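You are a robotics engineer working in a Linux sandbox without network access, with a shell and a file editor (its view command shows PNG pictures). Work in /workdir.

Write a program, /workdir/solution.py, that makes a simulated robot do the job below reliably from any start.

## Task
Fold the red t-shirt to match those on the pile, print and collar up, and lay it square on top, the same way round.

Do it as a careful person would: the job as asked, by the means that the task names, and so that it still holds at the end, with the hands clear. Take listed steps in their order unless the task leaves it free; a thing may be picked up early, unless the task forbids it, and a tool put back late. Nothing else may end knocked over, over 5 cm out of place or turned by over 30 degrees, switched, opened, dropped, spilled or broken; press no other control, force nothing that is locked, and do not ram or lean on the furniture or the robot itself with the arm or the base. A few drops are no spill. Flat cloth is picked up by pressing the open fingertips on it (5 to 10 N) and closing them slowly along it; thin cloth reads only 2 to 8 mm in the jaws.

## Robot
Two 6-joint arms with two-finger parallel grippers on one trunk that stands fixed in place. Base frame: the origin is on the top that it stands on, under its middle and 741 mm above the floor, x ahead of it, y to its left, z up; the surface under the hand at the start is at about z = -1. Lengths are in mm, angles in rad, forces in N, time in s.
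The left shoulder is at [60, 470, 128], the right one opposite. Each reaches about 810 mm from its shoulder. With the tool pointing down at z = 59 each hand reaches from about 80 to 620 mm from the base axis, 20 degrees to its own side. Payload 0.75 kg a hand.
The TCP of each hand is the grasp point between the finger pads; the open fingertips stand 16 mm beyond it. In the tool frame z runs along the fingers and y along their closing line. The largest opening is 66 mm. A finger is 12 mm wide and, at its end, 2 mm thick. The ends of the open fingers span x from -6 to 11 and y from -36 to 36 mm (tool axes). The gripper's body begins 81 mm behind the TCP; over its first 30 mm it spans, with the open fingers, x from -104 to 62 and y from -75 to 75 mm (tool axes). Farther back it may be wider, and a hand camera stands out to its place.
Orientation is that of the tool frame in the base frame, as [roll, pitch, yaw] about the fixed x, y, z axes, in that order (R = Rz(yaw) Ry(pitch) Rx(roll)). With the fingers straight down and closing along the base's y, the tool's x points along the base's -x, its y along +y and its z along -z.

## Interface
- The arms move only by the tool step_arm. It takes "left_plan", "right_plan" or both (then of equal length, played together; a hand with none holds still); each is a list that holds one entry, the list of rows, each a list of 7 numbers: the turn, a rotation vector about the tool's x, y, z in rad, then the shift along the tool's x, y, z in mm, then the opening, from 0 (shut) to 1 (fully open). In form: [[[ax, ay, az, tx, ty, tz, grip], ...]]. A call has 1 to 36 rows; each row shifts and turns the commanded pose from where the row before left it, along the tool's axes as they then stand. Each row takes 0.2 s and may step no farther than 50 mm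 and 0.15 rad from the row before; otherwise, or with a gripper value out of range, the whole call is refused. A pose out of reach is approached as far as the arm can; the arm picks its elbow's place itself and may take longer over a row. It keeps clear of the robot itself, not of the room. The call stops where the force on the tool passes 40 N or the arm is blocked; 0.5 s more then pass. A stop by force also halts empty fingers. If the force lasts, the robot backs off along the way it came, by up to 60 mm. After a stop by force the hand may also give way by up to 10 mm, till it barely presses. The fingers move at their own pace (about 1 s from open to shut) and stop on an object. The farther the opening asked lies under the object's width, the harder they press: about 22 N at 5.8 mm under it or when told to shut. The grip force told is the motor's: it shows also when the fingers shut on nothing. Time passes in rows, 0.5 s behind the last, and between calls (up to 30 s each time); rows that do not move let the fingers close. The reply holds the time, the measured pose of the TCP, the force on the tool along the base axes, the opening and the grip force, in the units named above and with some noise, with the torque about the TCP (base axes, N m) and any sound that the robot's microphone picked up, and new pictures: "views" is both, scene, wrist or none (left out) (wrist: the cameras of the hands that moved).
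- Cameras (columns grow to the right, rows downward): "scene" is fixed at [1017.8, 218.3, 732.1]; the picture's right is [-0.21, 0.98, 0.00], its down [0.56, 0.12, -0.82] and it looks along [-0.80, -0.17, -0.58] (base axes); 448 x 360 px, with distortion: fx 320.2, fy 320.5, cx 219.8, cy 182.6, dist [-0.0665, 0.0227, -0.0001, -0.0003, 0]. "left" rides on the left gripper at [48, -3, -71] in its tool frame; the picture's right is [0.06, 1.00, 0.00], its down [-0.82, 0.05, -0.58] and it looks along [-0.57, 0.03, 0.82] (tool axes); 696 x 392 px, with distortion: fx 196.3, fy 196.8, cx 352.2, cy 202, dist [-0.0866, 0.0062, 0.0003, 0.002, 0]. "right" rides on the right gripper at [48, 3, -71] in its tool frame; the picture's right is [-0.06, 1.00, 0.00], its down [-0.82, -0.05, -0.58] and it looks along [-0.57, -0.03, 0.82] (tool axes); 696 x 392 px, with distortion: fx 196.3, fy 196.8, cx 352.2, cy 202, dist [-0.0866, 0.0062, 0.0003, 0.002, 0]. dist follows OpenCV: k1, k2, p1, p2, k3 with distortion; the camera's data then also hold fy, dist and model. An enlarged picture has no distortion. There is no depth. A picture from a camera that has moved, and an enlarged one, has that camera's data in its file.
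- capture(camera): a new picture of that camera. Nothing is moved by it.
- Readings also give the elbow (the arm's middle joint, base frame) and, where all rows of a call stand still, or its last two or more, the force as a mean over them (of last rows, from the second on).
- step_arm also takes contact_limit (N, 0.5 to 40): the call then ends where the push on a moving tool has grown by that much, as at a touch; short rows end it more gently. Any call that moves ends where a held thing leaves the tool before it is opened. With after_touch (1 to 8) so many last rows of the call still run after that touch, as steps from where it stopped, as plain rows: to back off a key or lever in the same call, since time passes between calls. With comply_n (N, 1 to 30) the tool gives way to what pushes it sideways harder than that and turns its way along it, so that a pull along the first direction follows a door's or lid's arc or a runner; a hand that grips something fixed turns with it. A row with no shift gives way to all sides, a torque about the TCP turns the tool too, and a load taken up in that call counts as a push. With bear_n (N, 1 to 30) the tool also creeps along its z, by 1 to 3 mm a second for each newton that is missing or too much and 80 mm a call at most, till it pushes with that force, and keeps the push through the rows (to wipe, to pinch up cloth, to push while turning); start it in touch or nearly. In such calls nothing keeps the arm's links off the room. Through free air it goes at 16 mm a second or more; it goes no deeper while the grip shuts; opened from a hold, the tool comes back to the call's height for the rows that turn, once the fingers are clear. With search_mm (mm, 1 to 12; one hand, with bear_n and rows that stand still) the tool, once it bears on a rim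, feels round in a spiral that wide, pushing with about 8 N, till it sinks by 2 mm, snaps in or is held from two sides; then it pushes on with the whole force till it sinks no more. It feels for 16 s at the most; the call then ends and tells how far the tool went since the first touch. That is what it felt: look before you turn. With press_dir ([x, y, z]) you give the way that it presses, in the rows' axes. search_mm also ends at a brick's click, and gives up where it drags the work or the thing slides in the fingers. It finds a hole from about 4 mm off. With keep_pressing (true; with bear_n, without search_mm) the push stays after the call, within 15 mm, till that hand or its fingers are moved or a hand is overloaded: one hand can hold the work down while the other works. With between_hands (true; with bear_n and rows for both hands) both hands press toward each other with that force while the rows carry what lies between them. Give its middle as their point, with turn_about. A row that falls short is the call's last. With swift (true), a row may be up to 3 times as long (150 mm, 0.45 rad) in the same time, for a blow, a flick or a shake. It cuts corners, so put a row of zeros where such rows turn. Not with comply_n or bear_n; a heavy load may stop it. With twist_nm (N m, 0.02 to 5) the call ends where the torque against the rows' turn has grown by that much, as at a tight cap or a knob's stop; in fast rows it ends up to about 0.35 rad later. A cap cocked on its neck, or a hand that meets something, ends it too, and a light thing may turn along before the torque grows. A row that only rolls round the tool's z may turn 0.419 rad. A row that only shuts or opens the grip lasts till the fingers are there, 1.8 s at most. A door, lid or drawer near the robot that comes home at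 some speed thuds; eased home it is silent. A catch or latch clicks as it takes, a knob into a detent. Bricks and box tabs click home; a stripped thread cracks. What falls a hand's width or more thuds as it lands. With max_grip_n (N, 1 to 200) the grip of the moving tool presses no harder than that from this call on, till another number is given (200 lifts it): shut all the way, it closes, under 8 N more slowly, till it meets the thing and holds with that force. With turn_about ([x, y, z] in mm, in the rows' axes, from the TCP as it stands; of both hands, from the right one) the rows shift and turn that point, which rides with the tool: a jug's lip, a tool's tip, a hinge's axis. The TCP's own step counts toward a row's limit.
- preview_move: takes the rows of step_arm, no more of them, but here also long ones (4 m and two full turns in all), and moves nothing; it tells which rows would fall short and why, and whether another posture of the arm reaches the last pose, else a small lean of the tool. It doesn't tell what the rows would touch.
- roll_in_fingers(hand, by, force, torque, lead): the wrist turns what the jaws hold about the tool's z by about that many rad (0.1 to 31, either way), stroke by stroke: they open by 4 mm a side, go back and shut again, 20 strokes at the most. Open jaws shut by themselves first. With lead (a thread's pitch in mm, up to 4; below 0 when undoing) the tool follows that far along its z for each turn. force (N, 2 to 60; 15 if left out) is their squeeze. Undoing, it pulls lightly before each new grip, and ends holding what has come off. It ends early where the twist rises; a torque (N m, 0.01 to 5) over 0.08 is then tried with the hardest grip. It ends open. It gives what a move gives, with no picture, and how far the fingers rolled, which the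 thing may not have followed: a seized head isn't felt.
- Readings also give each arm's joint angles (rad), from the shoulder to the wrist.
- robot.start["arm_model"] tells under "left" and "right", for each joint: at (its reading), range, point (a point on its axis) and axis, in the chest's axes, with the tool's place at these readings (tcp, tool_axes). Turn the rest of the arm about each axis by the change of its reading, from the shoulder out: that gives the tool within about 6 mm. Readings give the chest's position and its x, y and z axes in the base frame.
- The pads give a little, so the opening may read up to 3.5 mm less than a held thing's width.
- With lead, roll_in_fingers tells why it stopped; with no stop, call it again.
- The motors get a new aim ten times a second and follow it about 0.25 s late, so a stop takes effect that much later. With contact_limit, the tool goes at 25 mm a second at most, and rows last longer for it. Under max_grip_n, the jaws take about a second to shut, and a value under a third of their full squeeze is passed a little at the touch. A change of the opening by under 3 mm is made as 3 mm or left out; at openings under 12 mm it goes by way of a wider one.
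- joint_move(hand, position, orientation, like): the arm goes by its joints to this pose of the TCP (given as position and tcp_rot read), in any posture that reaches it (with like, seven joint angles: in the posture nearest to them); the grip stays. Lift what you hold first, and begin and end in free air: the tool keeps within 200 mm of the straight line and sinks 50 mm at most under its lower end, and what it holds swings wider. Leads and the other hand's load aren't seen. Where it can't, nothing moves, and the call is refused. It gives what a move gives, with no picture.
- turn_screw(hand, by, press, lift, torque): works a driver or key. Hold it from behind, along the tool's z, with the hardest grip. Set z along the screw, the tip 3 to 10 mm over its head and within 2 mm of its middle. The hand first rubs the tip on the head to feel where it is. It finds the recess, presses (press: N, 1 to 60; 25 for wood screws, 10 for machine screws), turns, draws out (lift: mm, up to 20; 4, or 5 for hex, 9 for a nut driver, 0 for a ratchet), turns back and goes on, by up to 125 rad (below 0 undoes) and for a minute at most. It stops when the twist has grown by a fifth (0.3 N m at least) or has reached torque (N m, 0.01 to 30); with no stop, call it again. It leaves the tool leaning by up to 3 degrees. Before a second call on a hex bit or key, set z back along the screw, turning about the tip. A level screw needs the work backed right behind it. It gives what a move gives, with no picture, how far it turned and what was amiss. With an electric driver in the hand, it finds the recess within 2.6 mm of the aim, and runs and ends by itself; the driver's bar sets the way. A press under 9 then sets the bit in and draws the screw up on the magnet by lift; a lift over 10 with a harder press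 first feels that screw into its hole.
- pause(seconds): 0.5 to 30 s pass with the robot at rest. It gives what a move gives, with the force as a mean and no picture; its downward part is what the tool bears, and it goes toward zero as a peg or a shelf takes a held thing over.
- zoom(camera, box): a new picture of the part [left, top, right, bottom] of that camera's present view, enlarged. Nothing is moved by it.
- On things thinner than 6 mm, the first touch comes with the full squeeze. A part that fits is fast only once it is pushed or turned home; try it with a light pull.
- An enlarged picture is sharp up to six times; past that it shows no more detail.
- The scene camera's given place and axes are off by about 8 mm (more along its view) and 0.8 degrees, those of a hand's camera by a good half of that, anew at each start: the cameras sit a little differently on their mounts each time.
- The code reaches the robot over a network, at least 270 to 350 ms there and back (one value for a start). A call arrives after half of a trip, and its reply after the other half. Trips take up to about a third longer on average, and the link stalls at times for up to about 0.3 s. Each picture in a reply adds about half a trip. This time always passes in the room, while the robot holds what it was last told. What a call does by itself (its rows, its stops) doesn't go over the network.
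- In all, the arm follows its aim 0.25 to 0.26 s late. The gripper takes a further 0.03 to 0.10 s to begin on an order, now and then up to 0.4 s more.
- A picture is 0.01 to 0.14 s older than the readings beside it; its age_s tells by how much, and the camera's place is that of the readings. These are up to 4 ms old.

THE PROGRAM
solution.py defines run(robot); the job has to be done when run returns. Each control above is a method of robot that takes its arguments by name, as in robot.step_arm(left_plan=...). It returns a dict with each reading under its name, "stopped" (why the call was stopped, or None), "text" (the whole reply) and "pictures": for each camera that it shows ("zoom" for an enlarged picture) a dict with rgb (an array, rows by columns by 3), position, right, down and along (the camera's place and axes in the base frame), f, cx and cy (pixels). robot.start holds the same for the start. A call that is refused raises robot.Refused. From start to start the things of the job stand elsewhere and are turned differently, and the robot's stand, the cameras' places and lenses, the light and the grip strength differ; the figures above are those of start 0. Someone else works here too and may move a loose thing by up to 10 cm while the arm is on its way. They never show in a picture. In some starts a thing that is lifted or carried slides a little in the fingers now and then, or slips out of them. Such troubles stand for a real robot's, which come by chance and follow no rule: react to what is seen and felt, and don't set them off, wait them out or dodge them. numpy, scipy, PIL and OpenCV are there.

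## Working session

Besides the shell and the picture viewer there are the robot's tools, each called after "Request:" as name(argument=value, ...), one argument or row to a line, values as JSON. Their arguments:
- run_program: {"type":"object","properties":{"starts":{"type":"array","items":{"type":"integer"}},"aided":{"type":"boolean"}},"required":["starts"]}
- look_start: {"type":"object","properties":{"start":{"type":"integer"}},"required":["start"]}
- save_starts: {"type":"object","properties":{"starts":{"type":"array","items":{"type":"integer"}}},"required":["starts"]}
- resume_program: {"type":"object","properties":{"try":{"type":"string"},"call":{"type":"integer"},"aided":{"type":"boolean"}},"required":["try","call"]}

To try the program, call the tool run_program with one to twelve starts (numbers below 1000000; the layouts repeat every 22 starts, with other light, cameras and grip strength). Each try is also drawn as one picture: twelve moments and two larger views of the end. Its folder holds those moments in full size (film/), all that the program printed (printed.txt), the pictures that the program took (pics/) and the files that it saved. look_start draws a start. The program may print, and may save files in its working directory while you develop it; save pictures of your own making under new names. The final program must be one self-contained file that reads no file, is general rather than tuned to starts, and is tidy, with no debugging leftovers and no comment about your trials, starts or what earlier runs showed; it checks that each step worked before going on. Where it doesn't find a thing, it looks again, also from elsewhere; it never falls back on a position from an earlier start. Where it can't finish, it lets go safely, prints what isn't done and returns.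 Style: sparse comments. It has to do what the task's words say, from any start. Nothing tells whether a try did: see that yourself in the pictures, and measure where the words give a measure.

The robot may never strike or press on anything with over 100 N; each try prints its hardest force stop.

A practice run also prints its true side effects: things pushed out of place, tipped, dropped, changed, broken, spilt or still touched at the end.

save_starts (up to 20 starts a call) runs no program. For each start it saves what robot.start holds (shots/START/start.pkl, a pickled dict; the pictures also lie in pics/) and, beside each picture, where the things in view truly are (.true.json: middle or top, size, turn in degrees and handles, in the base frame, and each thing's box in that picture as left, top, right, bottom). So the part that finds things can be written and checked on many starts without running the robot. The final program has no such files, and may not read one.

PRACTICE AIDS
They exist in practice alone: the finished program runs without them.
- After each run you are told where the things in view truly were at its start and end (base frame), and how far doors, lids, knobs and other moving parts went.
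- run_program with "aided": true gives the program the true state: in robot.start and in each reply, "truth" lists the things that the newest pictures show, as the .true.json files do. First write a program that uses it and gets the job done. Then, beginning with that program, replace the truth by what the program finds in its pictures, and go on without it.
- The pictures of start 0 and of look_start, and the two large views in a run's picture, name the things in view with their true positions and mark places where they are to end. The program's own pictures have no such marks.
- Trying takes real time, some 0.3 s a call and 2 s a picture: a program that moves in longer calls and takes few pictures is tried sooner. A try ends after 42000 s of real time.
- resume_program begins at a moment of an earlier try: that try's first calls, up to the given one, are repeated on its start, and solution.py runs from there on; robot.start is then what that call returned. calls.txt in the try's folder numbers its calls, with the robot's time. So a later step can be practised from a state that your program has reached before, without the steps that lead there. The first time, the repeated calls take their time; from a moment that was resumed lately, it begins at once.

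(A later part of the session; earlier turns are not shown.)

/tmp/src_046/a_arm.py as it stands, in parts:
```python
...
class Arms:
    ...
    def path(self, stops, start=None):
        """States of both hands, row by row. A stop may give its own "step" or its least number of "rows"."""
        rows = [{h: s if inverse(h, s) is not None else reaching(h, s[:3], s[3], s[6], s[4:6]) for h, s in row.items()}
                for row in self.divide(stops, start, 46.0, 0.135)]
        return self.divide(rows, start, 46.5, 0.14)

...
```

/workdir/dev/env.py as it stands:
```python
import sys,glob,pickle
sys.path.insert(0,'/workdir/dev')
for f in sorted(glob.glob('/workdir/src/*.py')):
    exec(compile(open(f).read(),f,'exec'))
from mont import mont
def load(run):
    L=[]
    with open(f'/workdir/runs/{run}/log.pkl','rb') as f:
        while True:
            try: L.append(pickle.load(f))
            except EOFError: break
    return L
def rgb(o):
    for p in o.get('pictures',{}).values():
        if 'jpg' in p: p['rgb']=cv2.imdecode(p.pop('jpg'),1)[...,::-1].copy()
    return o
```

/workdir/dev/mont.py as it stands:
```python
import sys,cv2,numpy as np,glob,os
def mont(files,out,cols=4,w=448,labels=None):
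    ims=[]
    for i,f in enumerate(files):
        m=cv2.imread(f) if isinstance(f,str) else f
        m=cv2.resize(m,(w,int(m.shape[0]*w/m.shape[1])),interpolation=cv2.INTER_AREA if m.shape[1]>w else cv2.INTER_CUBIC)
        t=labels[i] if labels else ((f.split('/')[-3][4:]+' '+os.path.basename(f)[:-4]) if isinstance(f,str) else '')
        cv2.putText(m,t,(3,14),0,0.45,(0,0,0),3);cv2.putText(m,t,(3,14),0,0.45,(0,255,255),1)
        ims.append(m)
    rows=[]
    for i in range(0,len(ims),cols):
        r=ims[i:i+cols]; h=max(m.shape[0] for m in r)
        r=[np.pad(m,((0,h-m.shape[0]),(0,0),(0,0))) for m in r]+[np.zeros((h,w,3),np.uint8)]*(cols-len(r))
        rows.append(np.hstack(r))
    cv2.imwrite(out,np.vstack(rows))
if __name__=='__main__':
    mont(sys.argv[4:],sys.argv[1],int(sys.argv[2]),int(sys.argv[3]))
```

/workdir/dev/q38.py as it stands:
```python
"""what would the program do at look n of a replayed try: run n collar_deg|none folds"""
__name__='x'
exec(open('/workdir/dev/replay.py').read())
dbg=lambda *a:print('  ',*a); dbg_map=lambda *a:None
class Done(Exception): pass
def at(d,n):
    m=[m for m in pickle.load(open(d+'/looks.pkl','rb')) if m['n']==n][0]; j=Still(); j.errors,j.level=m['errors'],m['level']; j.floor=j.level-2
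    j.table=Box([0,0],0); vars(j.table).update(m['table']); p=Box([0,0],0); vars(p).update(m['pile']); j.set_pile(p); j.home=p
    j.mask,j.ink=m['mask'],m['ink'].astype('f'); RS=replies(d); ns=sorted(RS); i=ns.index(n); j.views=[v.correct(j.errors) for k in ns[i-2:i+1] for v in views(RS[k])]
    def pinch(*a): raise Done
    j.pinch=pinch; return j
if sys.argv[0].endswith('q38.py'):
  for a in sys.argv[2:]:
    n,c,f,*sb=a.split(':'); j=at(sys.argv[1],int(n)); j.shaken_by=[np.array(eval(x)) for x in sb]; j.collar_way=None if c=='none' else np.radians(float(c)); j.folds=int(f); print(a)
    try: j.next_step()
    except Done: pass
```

Request:
run_program(
  starts=[2266,2267,2268,2269,2270,2271,2272,2273,2274,2276,2279],
)

```text
start 2266: the program ran to its end; ended at 318 s after 82 calls; force stops 0; side effects: none; picture: runs/046_start2266/film.png
truly, at the start (base frame, mm): red t-shirt middle [428.0, -251.0, 26.0], its own corners (two of the hem, then the upper outer ends) [[504.0, -277.0, -2.0], [441.0, -223.0, 1.0], [446.0, -167.0, -3.0], [477.0, -344.0, -3.0]], the middle of its top edge [331.0, -220.0, 6.0], 18% lying open; folded red t-shirt middle [290.0, 248.0, 27.0], turned 80.0 degrees; folded red t-shirt middle [281.0, 252.0, 7.0], turned 77.0 degrees
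truly, at the end (base frame, mm): red t-shirt middle [298.0, 250.0, 53.0], its own corners (two of the hem, then the upper outer ends) [[219.0, 204.0, 43.0], [243.0, 307.0, 51.0], [229.0, 258.0, 39.0], [288.0, 233.0, 55.0]], the middle of its top edge [169.0, 242.0, 38.0], 29% lying open; folded red t-shirt middle [290.0, 248.0, 27.0], turned 80.0 degrees; folded red t-shirt middle [281.0, 252.0, 7.0], turned 77.0 degrees
The shirt lies folded on the pile.

start 2267: the program ran to its end; ended at 514 s after 142 calls; force stops 0; side effects: none; picture: runs/046_start2267/film.png
truly, at the start (base frame, mm): red t-shirt middle [130.0, 227.0, 21.0], its own corners (two of the hem, then the upper outer ends) [[54.0, 256.0, -7.0], [116.0, 200.0, -4.0], [109.0, 143.0, -8.0], [84.0, 322.0, -8.0]], the middle of its top edge [226.0, 193.0, 0.0], 18% lying open; folded red t-shirt middle [272.0, -225.0, 22.0], turned -78.0 degrees; folded red t-shirt middle [283.0, -214.0, 1.0], turned -81.0 degrees
truly, at the end (base frame, mm): red t-shirt middle [262.0, -247.0, 46.0], its own corners (two of the hem, then the upper outer ends) [[315.0, -156.0, 41.0], [349.0, -328.0, 30.0], [251.0, -257.0, 44.0], [294.0, -233.0, 46.0]], the middle of its top edge [399.0, -213.0, 29.0], 30% lying open; folded red t-shirt middle [270.0, -235.0, 22.0], turned -71.0 degrees; folded red t-shirt middle [281.0, -226.0, 1.0], turned -74.0 degrees
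The shirt lies folded on the pile.

start 2268: the program ran to its end; ended at 376 s after 99 calls; force stops 0; side effects: none; picture: runs/046_start2268/film.png
truly, at the start (base frame, mm): red t-shirt middle [293.0, -13.0, 27.0], its own corners (two of the hem, then the upper outer ends) [[359.0, -59.0, -1.0], [313.0, 10.0, 2.0], [334.0, 63.0, -2.0], [314.0, -116.0, -2.0]], the middle of its top edge [208.0, 44.0, 6.0], 18% lying open; folded red t-shirt middle [367.0, 448.0, 28.0], turned 106.0 degrees; folded red t-shirt middle [357.0, 437.0, 7.0], turned 103.0 degrees
truly, at the end (base frame, mm): red t-shirt middle [377.0, 448.0, 51.0], its own corners (two of the hem, then the upper outer ends) [[330.0, 379.0, 45.0], [312.0, 488.0, 53.0], [305.0, 434.0, 48.0], [374.0, 367.0, 55.0]], the middle of its top edge [250.0, 417.0, 27.0], 32% lying open; folded red t-shirt middle [375.0, 441.0, 28.0], turned 105.0 degrees; folded red t-shirt middle [366.0, 437.0, 7.0], turned 104.0 degrees
The shirt lies folded on the pile.

start 2269: the program ran to its end; ended at 817 s after 205 calls; force stops 2, the hardest at 46 N; side effects: none; picture: runs/046_start2269/film.png
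truly, at the start (base frame, mm): red t-shirt middle [319.0, -258.0, 29.0], its own corners (two of the hem, then the upper outer ends) [[399.0, -271.0, 0.0], [328.0, -229.0, 3.0], [323.0, -172.0, 0.0], [383.0, -342.0, 0.0]], the middle of its top edge [219.0, -244.0, 8.0], 18% lying open; folded red t-shirt middle [402.0, 345.0, 30.0], turned 113.0 degrees; folded red t-shirt middle [394.0, 337.0, 9.0], turned 111.0 degrees
truly, at the end (base frame, mm): red t-shirt middle [419.0, 357.0, 53.0], its own corners (two of the hem, then the upper outer ends) [[357.0, 269.0, 43.0], [340.0, 399.0, 47.0], [357.0, 342.0, 52.0], [391.0, 315.0, 52.0]], the middle of its top edge [291.0, 328.0, 32.0], 31% lying open; folded red t-shirt middle [418.0, 343.0, 30.0], turned 106.0 degrees; folded red t-shirt middle [406.0, 339.0, 9.0], turned 105.0 degrees
Setback: the right hand does not hold the cloth.
The shirt lies folded on the pile.

start 2270: the program ran to its end; ended at 504 s after 130 calls; force stops 0; side effects: none; picture: runs/046_start2270/film.png
truly, at the start (base frame, mm): red t-shirt middle [389.0, -29.0, 30.0], its own corners (two of the hem, then the upper outer ends) [[462.0, -63.0, 1.0], [405.0, -3.0, 4.0], [416.0, 53.0, 1.0], [428.0, -127.0, 1.0]], the middle of its top edge [296.0, 13.0, 9.0], 18% lying open; folded red t-shirt middle [347.0, 366.0, 31.0], turned 86.0 degrees; folded red t-shirt middle [337.0, 369.0, 10.0], turned 83.0 degrees
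truly, at the end (base frame, mm): red t-shirt middle [356.0, 365.0, 57.0], its own corners (two of the hem, then the upper outer ends) [[254.0, 305.0, 51.0], [290.0, 413.0, 46.0], [290.0, 348.0, 57.0], [377.0, 288.0, 50.0]], the middle of its top edge [234.0, 376.0, 43.0], 29% lying open; folded red t-shirt middle [350.0, 361.0, 31.0], turned 84.0 degrees; folded red t-shirt middle [341.0, 368.0, 10.0], turned 82.0 degrees
The shirt lies folded on the pile.

start 2271: the program ran to its end; ended at 382 s after 100 calls; force stops 0; side effects: none; picture: runs/046_start2271/film.png
truly, at the start (base frame, mm): red t-shirt middle [278.0, -218.0, 26.0], its own corners (two of the hem, then the upper outer ends) [[357.0, -202.0, -3.0], [275.0, -187.0, 0.0], [251.0, -136.0, -3.0], [367.0, -274.0, -3.0]], the middle of its top edge [178.0, -240.0, 5.0], 18% lying open; folded red t-shirt middle [262.0, 222.0, 27.0], turned 97.0 degrees; folded red t-shirt middle [250.0, 214.0, 6.0], turned 95.0 degrees
truly, at the end (base frame, mm): red t-shirt middle [277.0, 230.0, 50.0], its own corners (two of the hem, then the upper outer ends) [[208.0, 180.0, 50.0], [209.0, 280.0, 53.0], [212.0, 196.0, 63.0], [253.0, 198.0, 49.0]], the middle of its top edge [153.0, 213.0, 35.0], 30% lying open; folded red t-shirt middle [275.0, 234.0, 27.0], turned 94.0 degrees; folded red t-shirt middle [267.0, 228.0, 6.0], turned 91.0 degrees
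The shirt lies folded on the pile.

start 2272: the program ran to its end; ended at 319 s after 86 calls; force stops 0; side effects: none; picture: runs/046_start2272/film.png
truly, at the start (base frame, mm): red t-shirt middle [302.0, -158.0, 27.0], its own corners (two of the hem, then the upper outer ends) [[381.0, -168.0, -1.0], [309.0, -128.0, 2.0], [303.0, -71.0, -2.0], [368.0, -239.0, -2.0]], the middle of its top edge [201.0, -145.0, 6.0], 18% lying open; folded red t-shirt middle [192.0, 259.0, 28.0], turned 118.0 degrees; folded red t-shirt middle [186.0, 251.0, 7.0], turned 116.0 degrees
truly, at the end (base frame, mm): red t-shirt middle [209.0, 261.0, 50.0], its own corners (two of the hem, then the upper outer ends) [[159.0, 191.0, 47.0], [124.0, 288.0, 46.0], [183.0, 229.0, 55.0], [185.0, 219.0, 46.0]], the middle of its top edge [67.0, 241.0, 38.0], 33% lying open; folded red t-shirt middle [198.0, 251.0, 28.0], turned 115.0 degrees; folded red t-shirt middle [190.0, 242.0, 7.0], turned 112.0 degrees
The shirt lies folded on the pile.

start 2273: the program ran to its end; ended at 461 s after 121 calls; force stops 1, the hardest at 44 N; side effects: none; picture: runs/046_start2273/film.png
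truly, at the start (base frame, mm): red t-shirt middle [287.0, -250.0, 30.0], its own corners (two of the hem, then the upper outer ends) [[351.0, -298.0, 1.0], [308.0, -228.0, 4.0], [331.0, -175.0, 1.0], [304.0, -353.0, 1.0]], the middle of its top edge [205.0, -190.0, 9.0], 18% lying open; folded red t-shirt middle [306.0, 176.0, 31.0], turned 107.0 degrees; folded red t-shirt middle [296.0, 164.0, 10.0], turned 105.0 degrees
truly, at the end (base frame, mm): red t-shirt middle [316.0, 170.0, 58.0], its own corners (two of the hem, then the upper outer ends) [[249.0, 75.0, 43.0], [257.0, 240.0, 44.0], [229.0, 186.0, 42.0], [379.0, 122.0, 60.0]], the middle of its top edge [214.0, 73.0, 46.0], 27% lying open; folded red t-shirt middle [304.0, 172.0, 31.0], turned 110.0 degrees; folded red t-shirt middle [292.0, 171.0, 10.0], turned 107.0 degrees
The shirt lies folded on the pile.

start 2274: the program ran to its end; ended at 865 s after 215 calls; force stops 0; side effects: none; picture: runs/046_start2274/film.png
truly, at the start (base frame, mm): red t-shirt middle [250.0, -8.0, 20.0], its own corners (two of the hem, then the upper outer ends) [[327.0, -29.0, -8.0], [261.0, 21.0, -5.0], [263.0, 78.0, -9.0], [304.0, -98.0, -9.0]], the middle of its top edge [151.0, 18.0, -1.0], 18% lying open; folded red t-shirt middle [367.0, 366.0, 21.0], turned 66.0 degrees; folded red t-shirt middle [357.0, 366.0, 0.0], turned 64.0 degrees
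truly, at the end (base frame, mm): red t-shirt middle [375.0, 353.0, 46.0], its own corners (two of the hem, then the upper outer ends) [[287.0, 369.0, 43.0], [347.0, 484.0, 33.0], [364.0, 348.0, 49.0], [354.0, 322.0, 53.0]], the middle of its top edge [248.0, 396.0, 33.0], 30% lying open; folded red t-shirt middle [363.0, 364.0, 21.0], turned 64.0 degrees; folded red t-shirt middle [355.0, 368.0, 0.0], turned 63.0 degrees
The shirt lies folded on the pile.

start 2276: the program ran to its end; ended at 633 s after 162 calls; force stops 0; side effects: none; picture: runs/046_start2276/film.png
truly, at the start (base frame, mm): red t-shirt middle [341.0, 15.0, 24.0], its own corners (two of the hem, then the upper outer ends) [[421.0, 6.0, -4.0], [348.0, 45.0, -1.0], [341.0, 102.0, -5.0], [409.0, -65.0, -5.0]], the middle of its top edge [240.0, 25.0, 3.0], 17% lying open; folded red t-shirt middle [311.0, 380.0, 25.0], turned 103.0 degrees; folded red t-shirt middle [301.0, 367.0, 4.0], turned 100.0 degrees
truly, at the end (base frame, mm): red t-shirt middle [330.0, 367.0, 49.0], its own corners (two of the hem, then the upper outer ends) [[254.0, 293.0, 48.0], [295.0, 435.0, 42.0], [264.0, 401.0, 36.0], [317.0, 303.0, 46.0]], the middle of its top edge [197.0, 341.0, 21.0], 31% lying open; folded red t-shirt middle [326.0, 368.0, 25.0], turned 89.0 degrees; folded red t-shirt middle [318.0, 374.0, 4.0], turned 89.0 degrees
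The shirt lies folded on the pile.

start 2279: the program ran to its end; ended at 438 s after 116 calls; force stops 0; side effects: none; picture: runs/046_start2279/film.png
truly, at the start (base frame, mm): red t-shirt middle [181.0, 182.0, 21.0], its own corners (two of the hem, then the upper outer ends) [[107.0, 213.0, -7.0], [166.0, 155.0, -4.0], [158.0, 99.0, -7.0], [138.0, 278.0, -7.0]], the middle of its top edge [276.0, 145.0, 1.0], 18% lying open; folded red t-shirt middle [209.0, -202.0, 23.0], turned -125.0 degrees; folded red t-shirt middle [220.0, -199.0, 2.0], turned -127.0 degrees
truly, at the end (base frame, mm): red t-shirt middle [192.0, -210.0, 49.0], its own corners (two of the hem, then the upper outer ends) [[250.0, -224.0, 48.0], [218.0, -314.0, 39.0], [165.0, -261.0, 48.0], [258.0, -224.0, 53.0]], the middle of its top edge [307.0, -263.0, 35.0], 29% lying open; folded red t-shirt middle [203.0, -207.0, 23.0], turned -115.0 degrees; folded red t-shirt middle [211.0, -203.0, 2.0], turned -119.0 degrees
Setback: the pile is not where it was pushed.
The shirt lies folded on the pile.
```

```bash
cd /workdir && (python3 dev/replay.py runs/046_start226* runs/046_start2270 runs/046_start2271 > /tmp/o1 2>&1 & python3 dev/replay.py runs/046_start227[2-9] > /tmp/o2 2>&1; wait); cat /tmp/o1 /tmp/o2; grep TOP runs/046_*/verbose.txt | cut -c15-; python3 dev/q48.py 046 2266:290,248,80:290,248,80 2267:272,-225,-78:270,-235,-71 2268:367,448,106:375,441,105 2269:402,345,113:418,343,106 2270:347,366,86:350,361,84 2271:262,222,97:275,234,94 2272:192,259,118:198,251,115 2273:306,176,107:304,172,110 2274:367,366,66:363,364,64 2276:311,380,103:326,368,89 2279:209,-202,-125:203,-207,-115
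```

```text
2266/verbose.txt:TOP [ 4. -3.] 216 220 4 68 [ 8. 43.] [ 6. 10.  1.  7.]
2267/verbose.txt:TOP [ 1. -6.] 216 222 -4 66 [-25.  24.] [ 6.  8.  6. -3.]
2268/verbose.txt:TOP [-2. -8.] 219 231 -1 64 [ 5. 45.] [15. 10. 12. -3.]
2269/verbose.txt:TOP [ 3. -7.] 223 227 -1 64 [15. 38.] [ 4. 14.  9. -5.]
2270/verbose.txt:TOP [5. 1.] 218 226 2 64 [28. 32.] [ 2. 13.  1.  3.]
2271/verbose.txt:TOP [-3. -0.] 216 231 1 64 [ 1. 47.] [10.  4.  4.  6.]
2272/verbose.txt:TOP [-11.  -8.] 225 234 -7 62 [12. 34.] [21. 11. 14.  1.]
2273/verbose.txt:TOP [-0. -3.] 194 215 -1 72 [-30.  34.] [-3. -4. -1. -3.]
2274/verbose.txt:TOP [-1. -1.] 225 224 5 68 [-14.  24.] [11. 13.  4. -3.]
2276/verbose.txt:TOP [-1.  0.] 221 242 1 66 [-6. 48.] [ 9.  5.  7. 11.]
2279/verbose.txt:TOP [-1. -8.] 213 223 5 70 [-15.  32.] [10.  4.  6.  4.]
2266 centre [ 5. -1.] 221x234 2deg beyond [ 2. 12. -3. 12.] h 68.0
2267 centre [8. 1.] 221x243 -3deg beyond [-1. 12.  2.  7.] h 66.0
2268 centre [ 4. -4.] 222x247 1deg beyond [14. 13.  6.  5.] h 64.0
2269 centre [ 9. -5.] 218x242 0deg beyond [ 0. 24.  5. -0.] h 66.0
2270 centre [ 3. -2.] 227x235 -1deg beyond [ 8. 15. -2. -3.] h 64.0
2271 centre [-4.  3.] 222x240 1deg beyond [12.  6. -4.  7.] h 64.0
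2272 centre [-0. -6.] 227x245 -4deg beyond [ 5. 27. 10. -1.] h 62.0
2273 centre [ 1. -2.] 206x238 -1deg beyond [-3. -1. -1. -0.] h 74.0
2274 centre [5. 1.] 230x234 1deg beyond [ 5. 14. -2. -2.] h 70.0
2276 centre [ 3. -1.] 220x251 2deg beyond [ 7.  6.  6. 14.] h 62.0
2279 centre [ 1. -1.] 224x237 6deg beyond [15. 24. -3. 10.] h 68.0
```

View /workdir/pics/a.png

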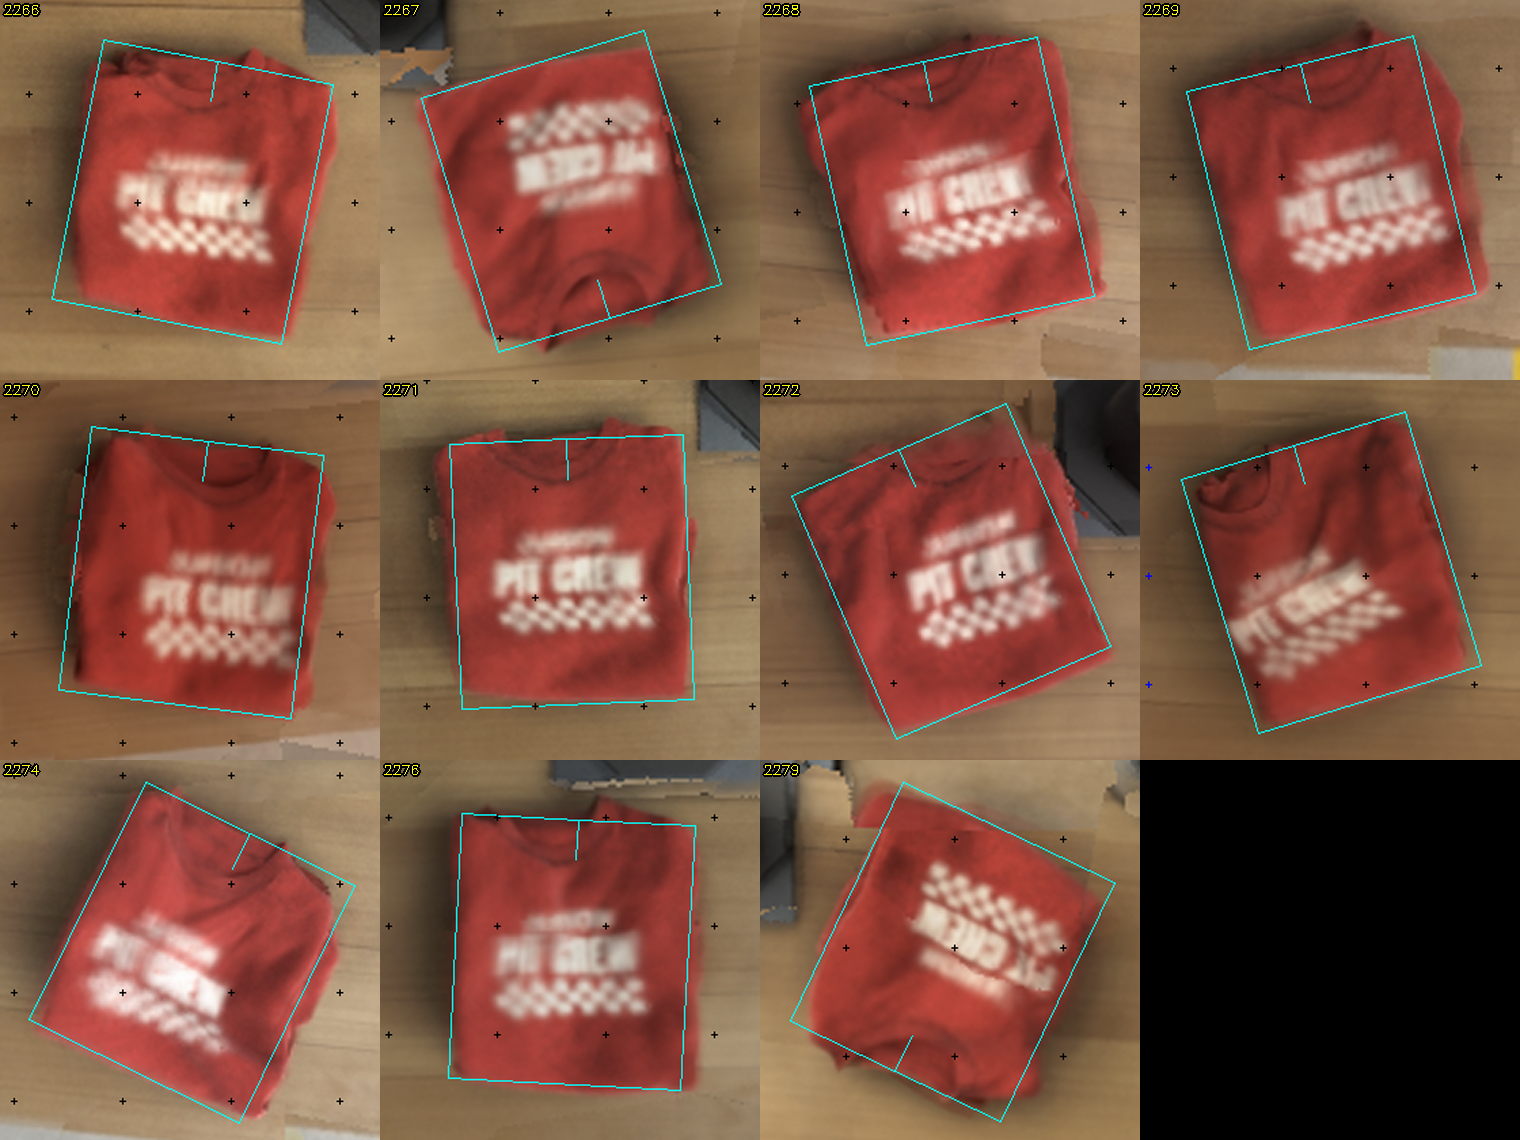

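```bash
cd /workdir && (python3 dev/q46.py runs/046_start226* runs/046_start2270 runs/046_start2271 > /tmp/o1 2>&1 &  python3 dev/q46.py runs/046_start227[2-9] > /tmp/o2 2>&1; wait); cat /tmp/o1 /tmp/o2; cat dev/alll.py; python3 dev/alll.py 46 4 480 2273; cat runs/046_start2273/verbose.txt
```

```text
2266 F62:450,81 P86: 196x237 old 13 new 7 h 34 | top 4 h 68
2267 F96:455,50 F119:453,82 P141: 215x237 old -17 new -21 h 30 | top -26 h 66
2268 F62:445,83 P86: 209x254 old 9 new 6 h 24 | top 7 h 64
2269 F63:440,105 F182:463,72 P202: 202x244 old 17 new 14 h 24 | top 12 h 64
2270 F100:467,89 P121: 206x245 old 25 new 26 h 28 | top 23 h 64
2271 F72:451,94 P95: 198x239 old 10 new 6 h 30 | top 4 h 64
2272 F62:451,75 P86: 223x247 old 28 new 23 h 22 | top 23 h 62
2273 F74:418,104 F98:440,98 P120: 194x239 old -14 new -18 h 40 | top -30 h 72
2274 F62:430,148 P213: 215x236 old -13 new -10 h 36 | top -13 h 68
2276 F63:444,104 F134:447,94 P155: 205x253 old 5 new 3 h 32 | top -5 h 66
2279 F84:447,71 P107: 204x237 old -7 new -12 h 32 | top -14 h 70
"""python3 dev/alll.py run cols width starts.. : all looks"""
import sys,glob,cv2; sys.path.insert(0,'/workdir/dev')
from mont import mont
ims=[];labs=[]
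for s in sys.argv[4:]:
    s,*rng=s.split(':'); fs=sorted(glob.glob(f'/workdir/runs/{int(sys.argv[1]):03d}_start{s}/m*_look.jpg'))
    for f in fs[slice(*map(int,rng))] if rng else fs:
        ims.append(cv2.imread(f)[130:640,200:1050][:, :660] if int(s)%22 not in (9,13) else cv2.imread(f)[130:640,390:1050]); labs.append(s+' '+f[-12:-9])
mont(ims,'/workdir/pics/a.png',int(sys.argv[2]),int(sys.argv[3]),labs)
look 14 area 28100.0 pile [298. 172.] -166 204 223
look 27 area 27200.0 pile [285. 269.] -186 203 223
look 49 area 106356.25 pile [286. 268.] -186 205 222
look 62 area 112243.75 pile [285. 267.] -186 204 222
look 74 area 106518.75 pile [285. 267.] -186 204 222
look 86 area 122900.0 pile [285. 266.] -186 203 222
look 98 area 127875.0 pile [285. 268.] -185 205 225
look 108 area 80256.25 pile [285. 269.] -186 205 222
look 120 area 44481.25 pile [285. 267.] -186 205 222
look 135 area 0.0 pile [285. 267.] -186 205 222
TOP [-0. -3.] 194 215 -1 72 [-30.  34.] [-3. -4. -1. -3.]
look 144 area 0.0 pile [293. 171.] -163 205 222
```

View /workdir/pics/a.png

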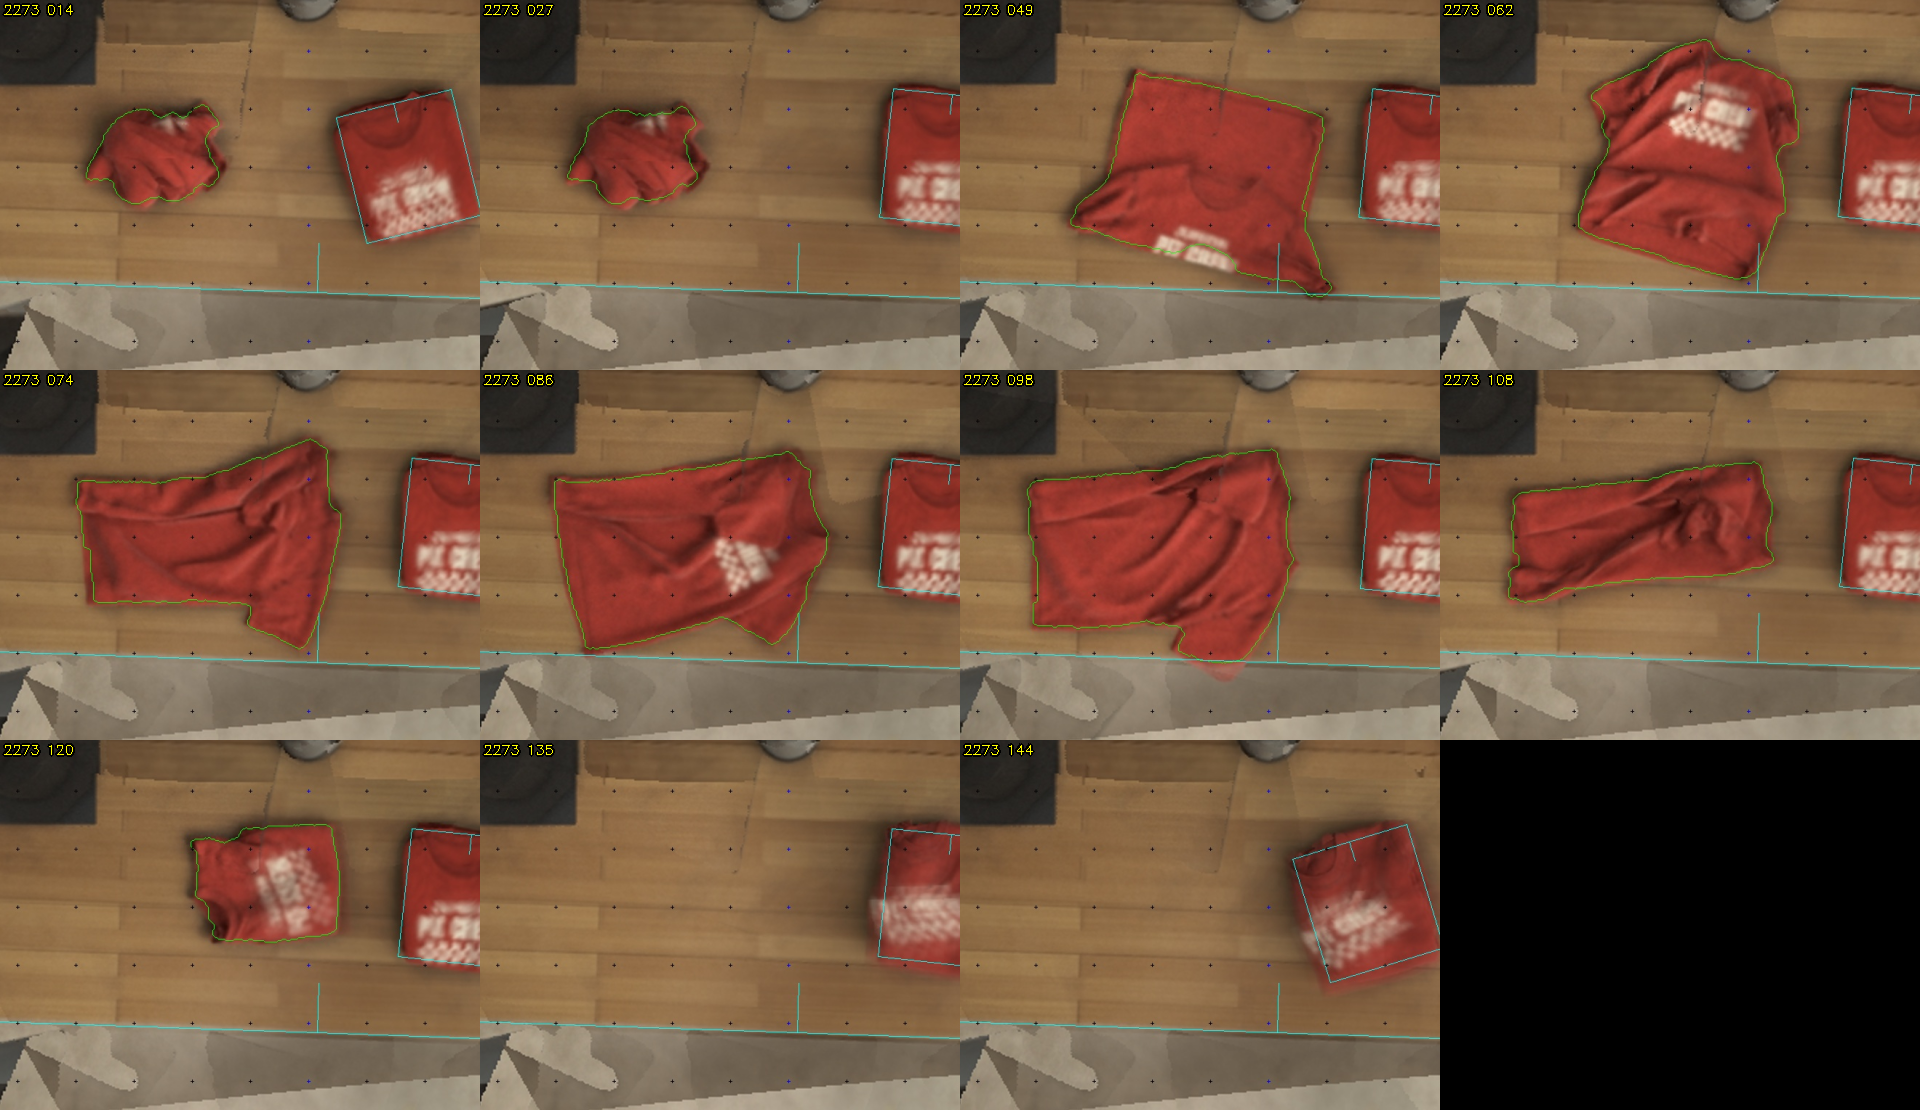

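```bash
cd /workdir && python3 dev/alll.py 46 7 280 2269:0:14 2274:0:14 2276:0:14; for s in 2269 2274 2276; do cut -c1-28 runs/046_start$s/verbose.txt | tr '\n' ';' | sed 's/look //g; s/area//g; s/pile//g'; echo; done
```

```text
15  29162.5  [3;36  111643.75  ;50  151687.5  [;63  120975.0  [;74  89306.25  [;87  60618.75  [;100  137518.75 ;114  41825.0  [;124  41643.75  ;136  61368.75  ;148  109168.75 ;160  112650.0  ;171  133700.0  ;182  131375.0  ;191  92450.0  [;202  48631.25  ;208  48512.5  [;225  0.0  [410.;TOP [ 3. -7.] 223 227 -1 64 ;234  0.0  [413.;
14  27900.0  [3;35  108350.0  [;49  127050.0  [;62  116781.25  ;74  118412.5  [;86  139731.25  ;101  108662.5  ;114  91331.25  ;126  66600.0  [;138  82600.0  [;149  99056.25  ;160  121568.75 ;171  105468.75 ;182  127618.75 ;193  140725.0  ;202  91393.75  ;213  49943.75  ;219  49668.75  ;234  0.0  [322.;TOP [-1. -1.] 225 224 5 68 [;243  0.0  [362.;
15  27862.5  [3;36  107893.75  ;50  130693.75  ;63  123337.5  [;74  91500.0  [3;87  63768.75  [;101  104393.75 ;112  132731.25 ;123  123025.0  ;134  130325.0  ;144  84568.75  ;155  50612.5  [;161  50618.75  ;178  0.0  [323.;TOP [-1.  0.] 221 242 1 66 [;187  0.0  [323.;
```

View /workdir/pics/a.png

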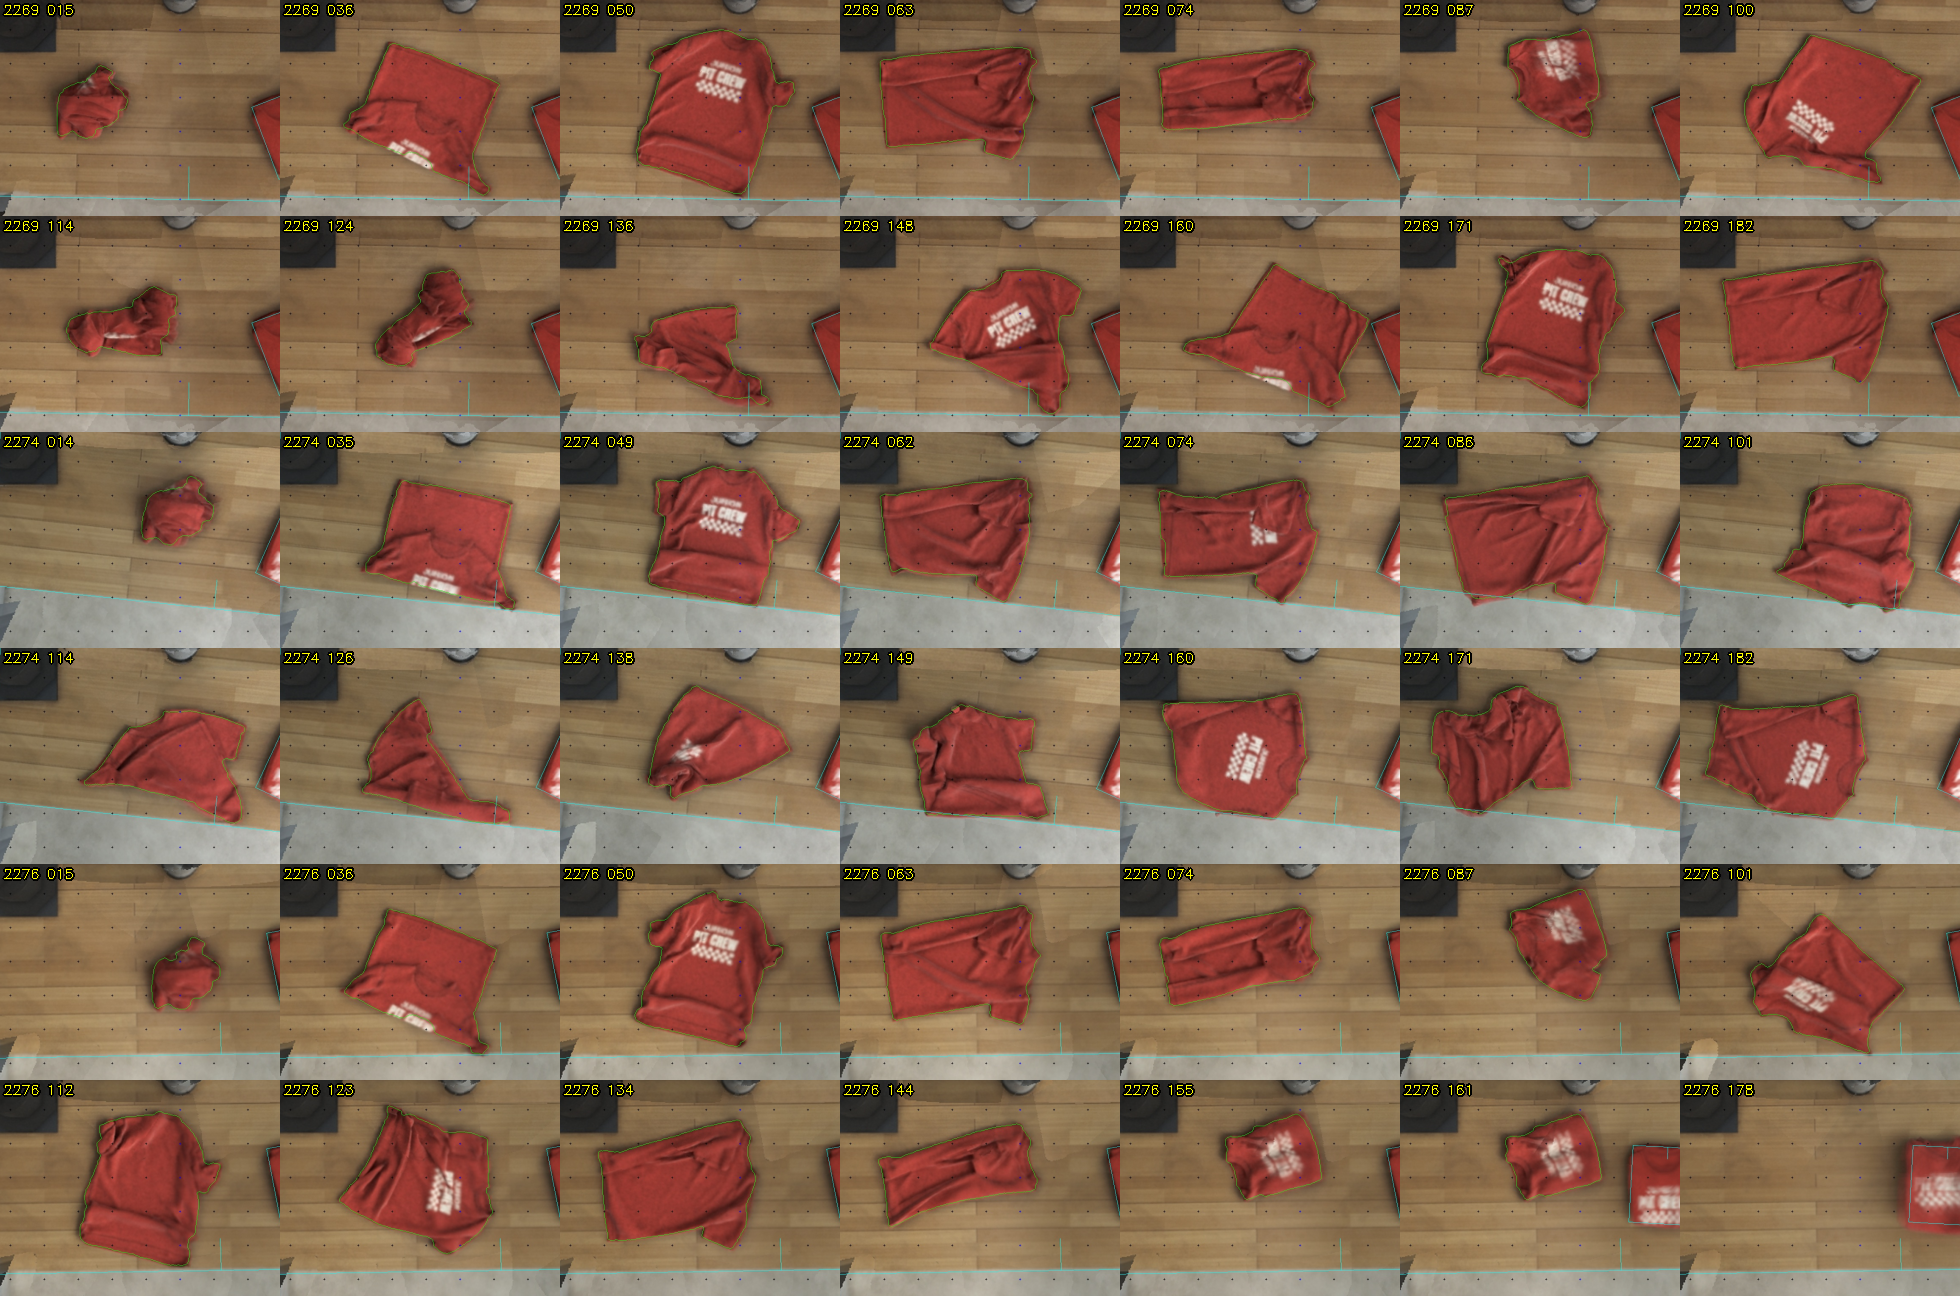

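```bash
cd /workdir && python3 - <<'EOF'
import sys,cv2,glob
sys.path.insert(0,'dev')
from mont import mont
ims=[];labs=[]
for s,ns in (('2269',(63,74,87)),('2276',(63,74,87)),('2268',(62,73,86))):
    for n in ns:
        f=glob.glob(f'runs/046_start{s}/m{n:03d}_look.jpg')
        im=cv2.imread(f[0])[170:570,420:820]; ims.append(im); labs.append(f'{s} {n}')
    n=ns[1]
    fs=[f for f in sorted(glob.glob(f'runs/046_start{s}/pics/*_scene.png')) if n<int(f[-13:-10])<ns[2]]
    ims.append(cv2.imread(fs[0])[100:300,100:300]); labs.append(fs[0][-13:])
mont(ims,'pics/a.png',4,440,labs)
EOF
```

```text
(no output)
```

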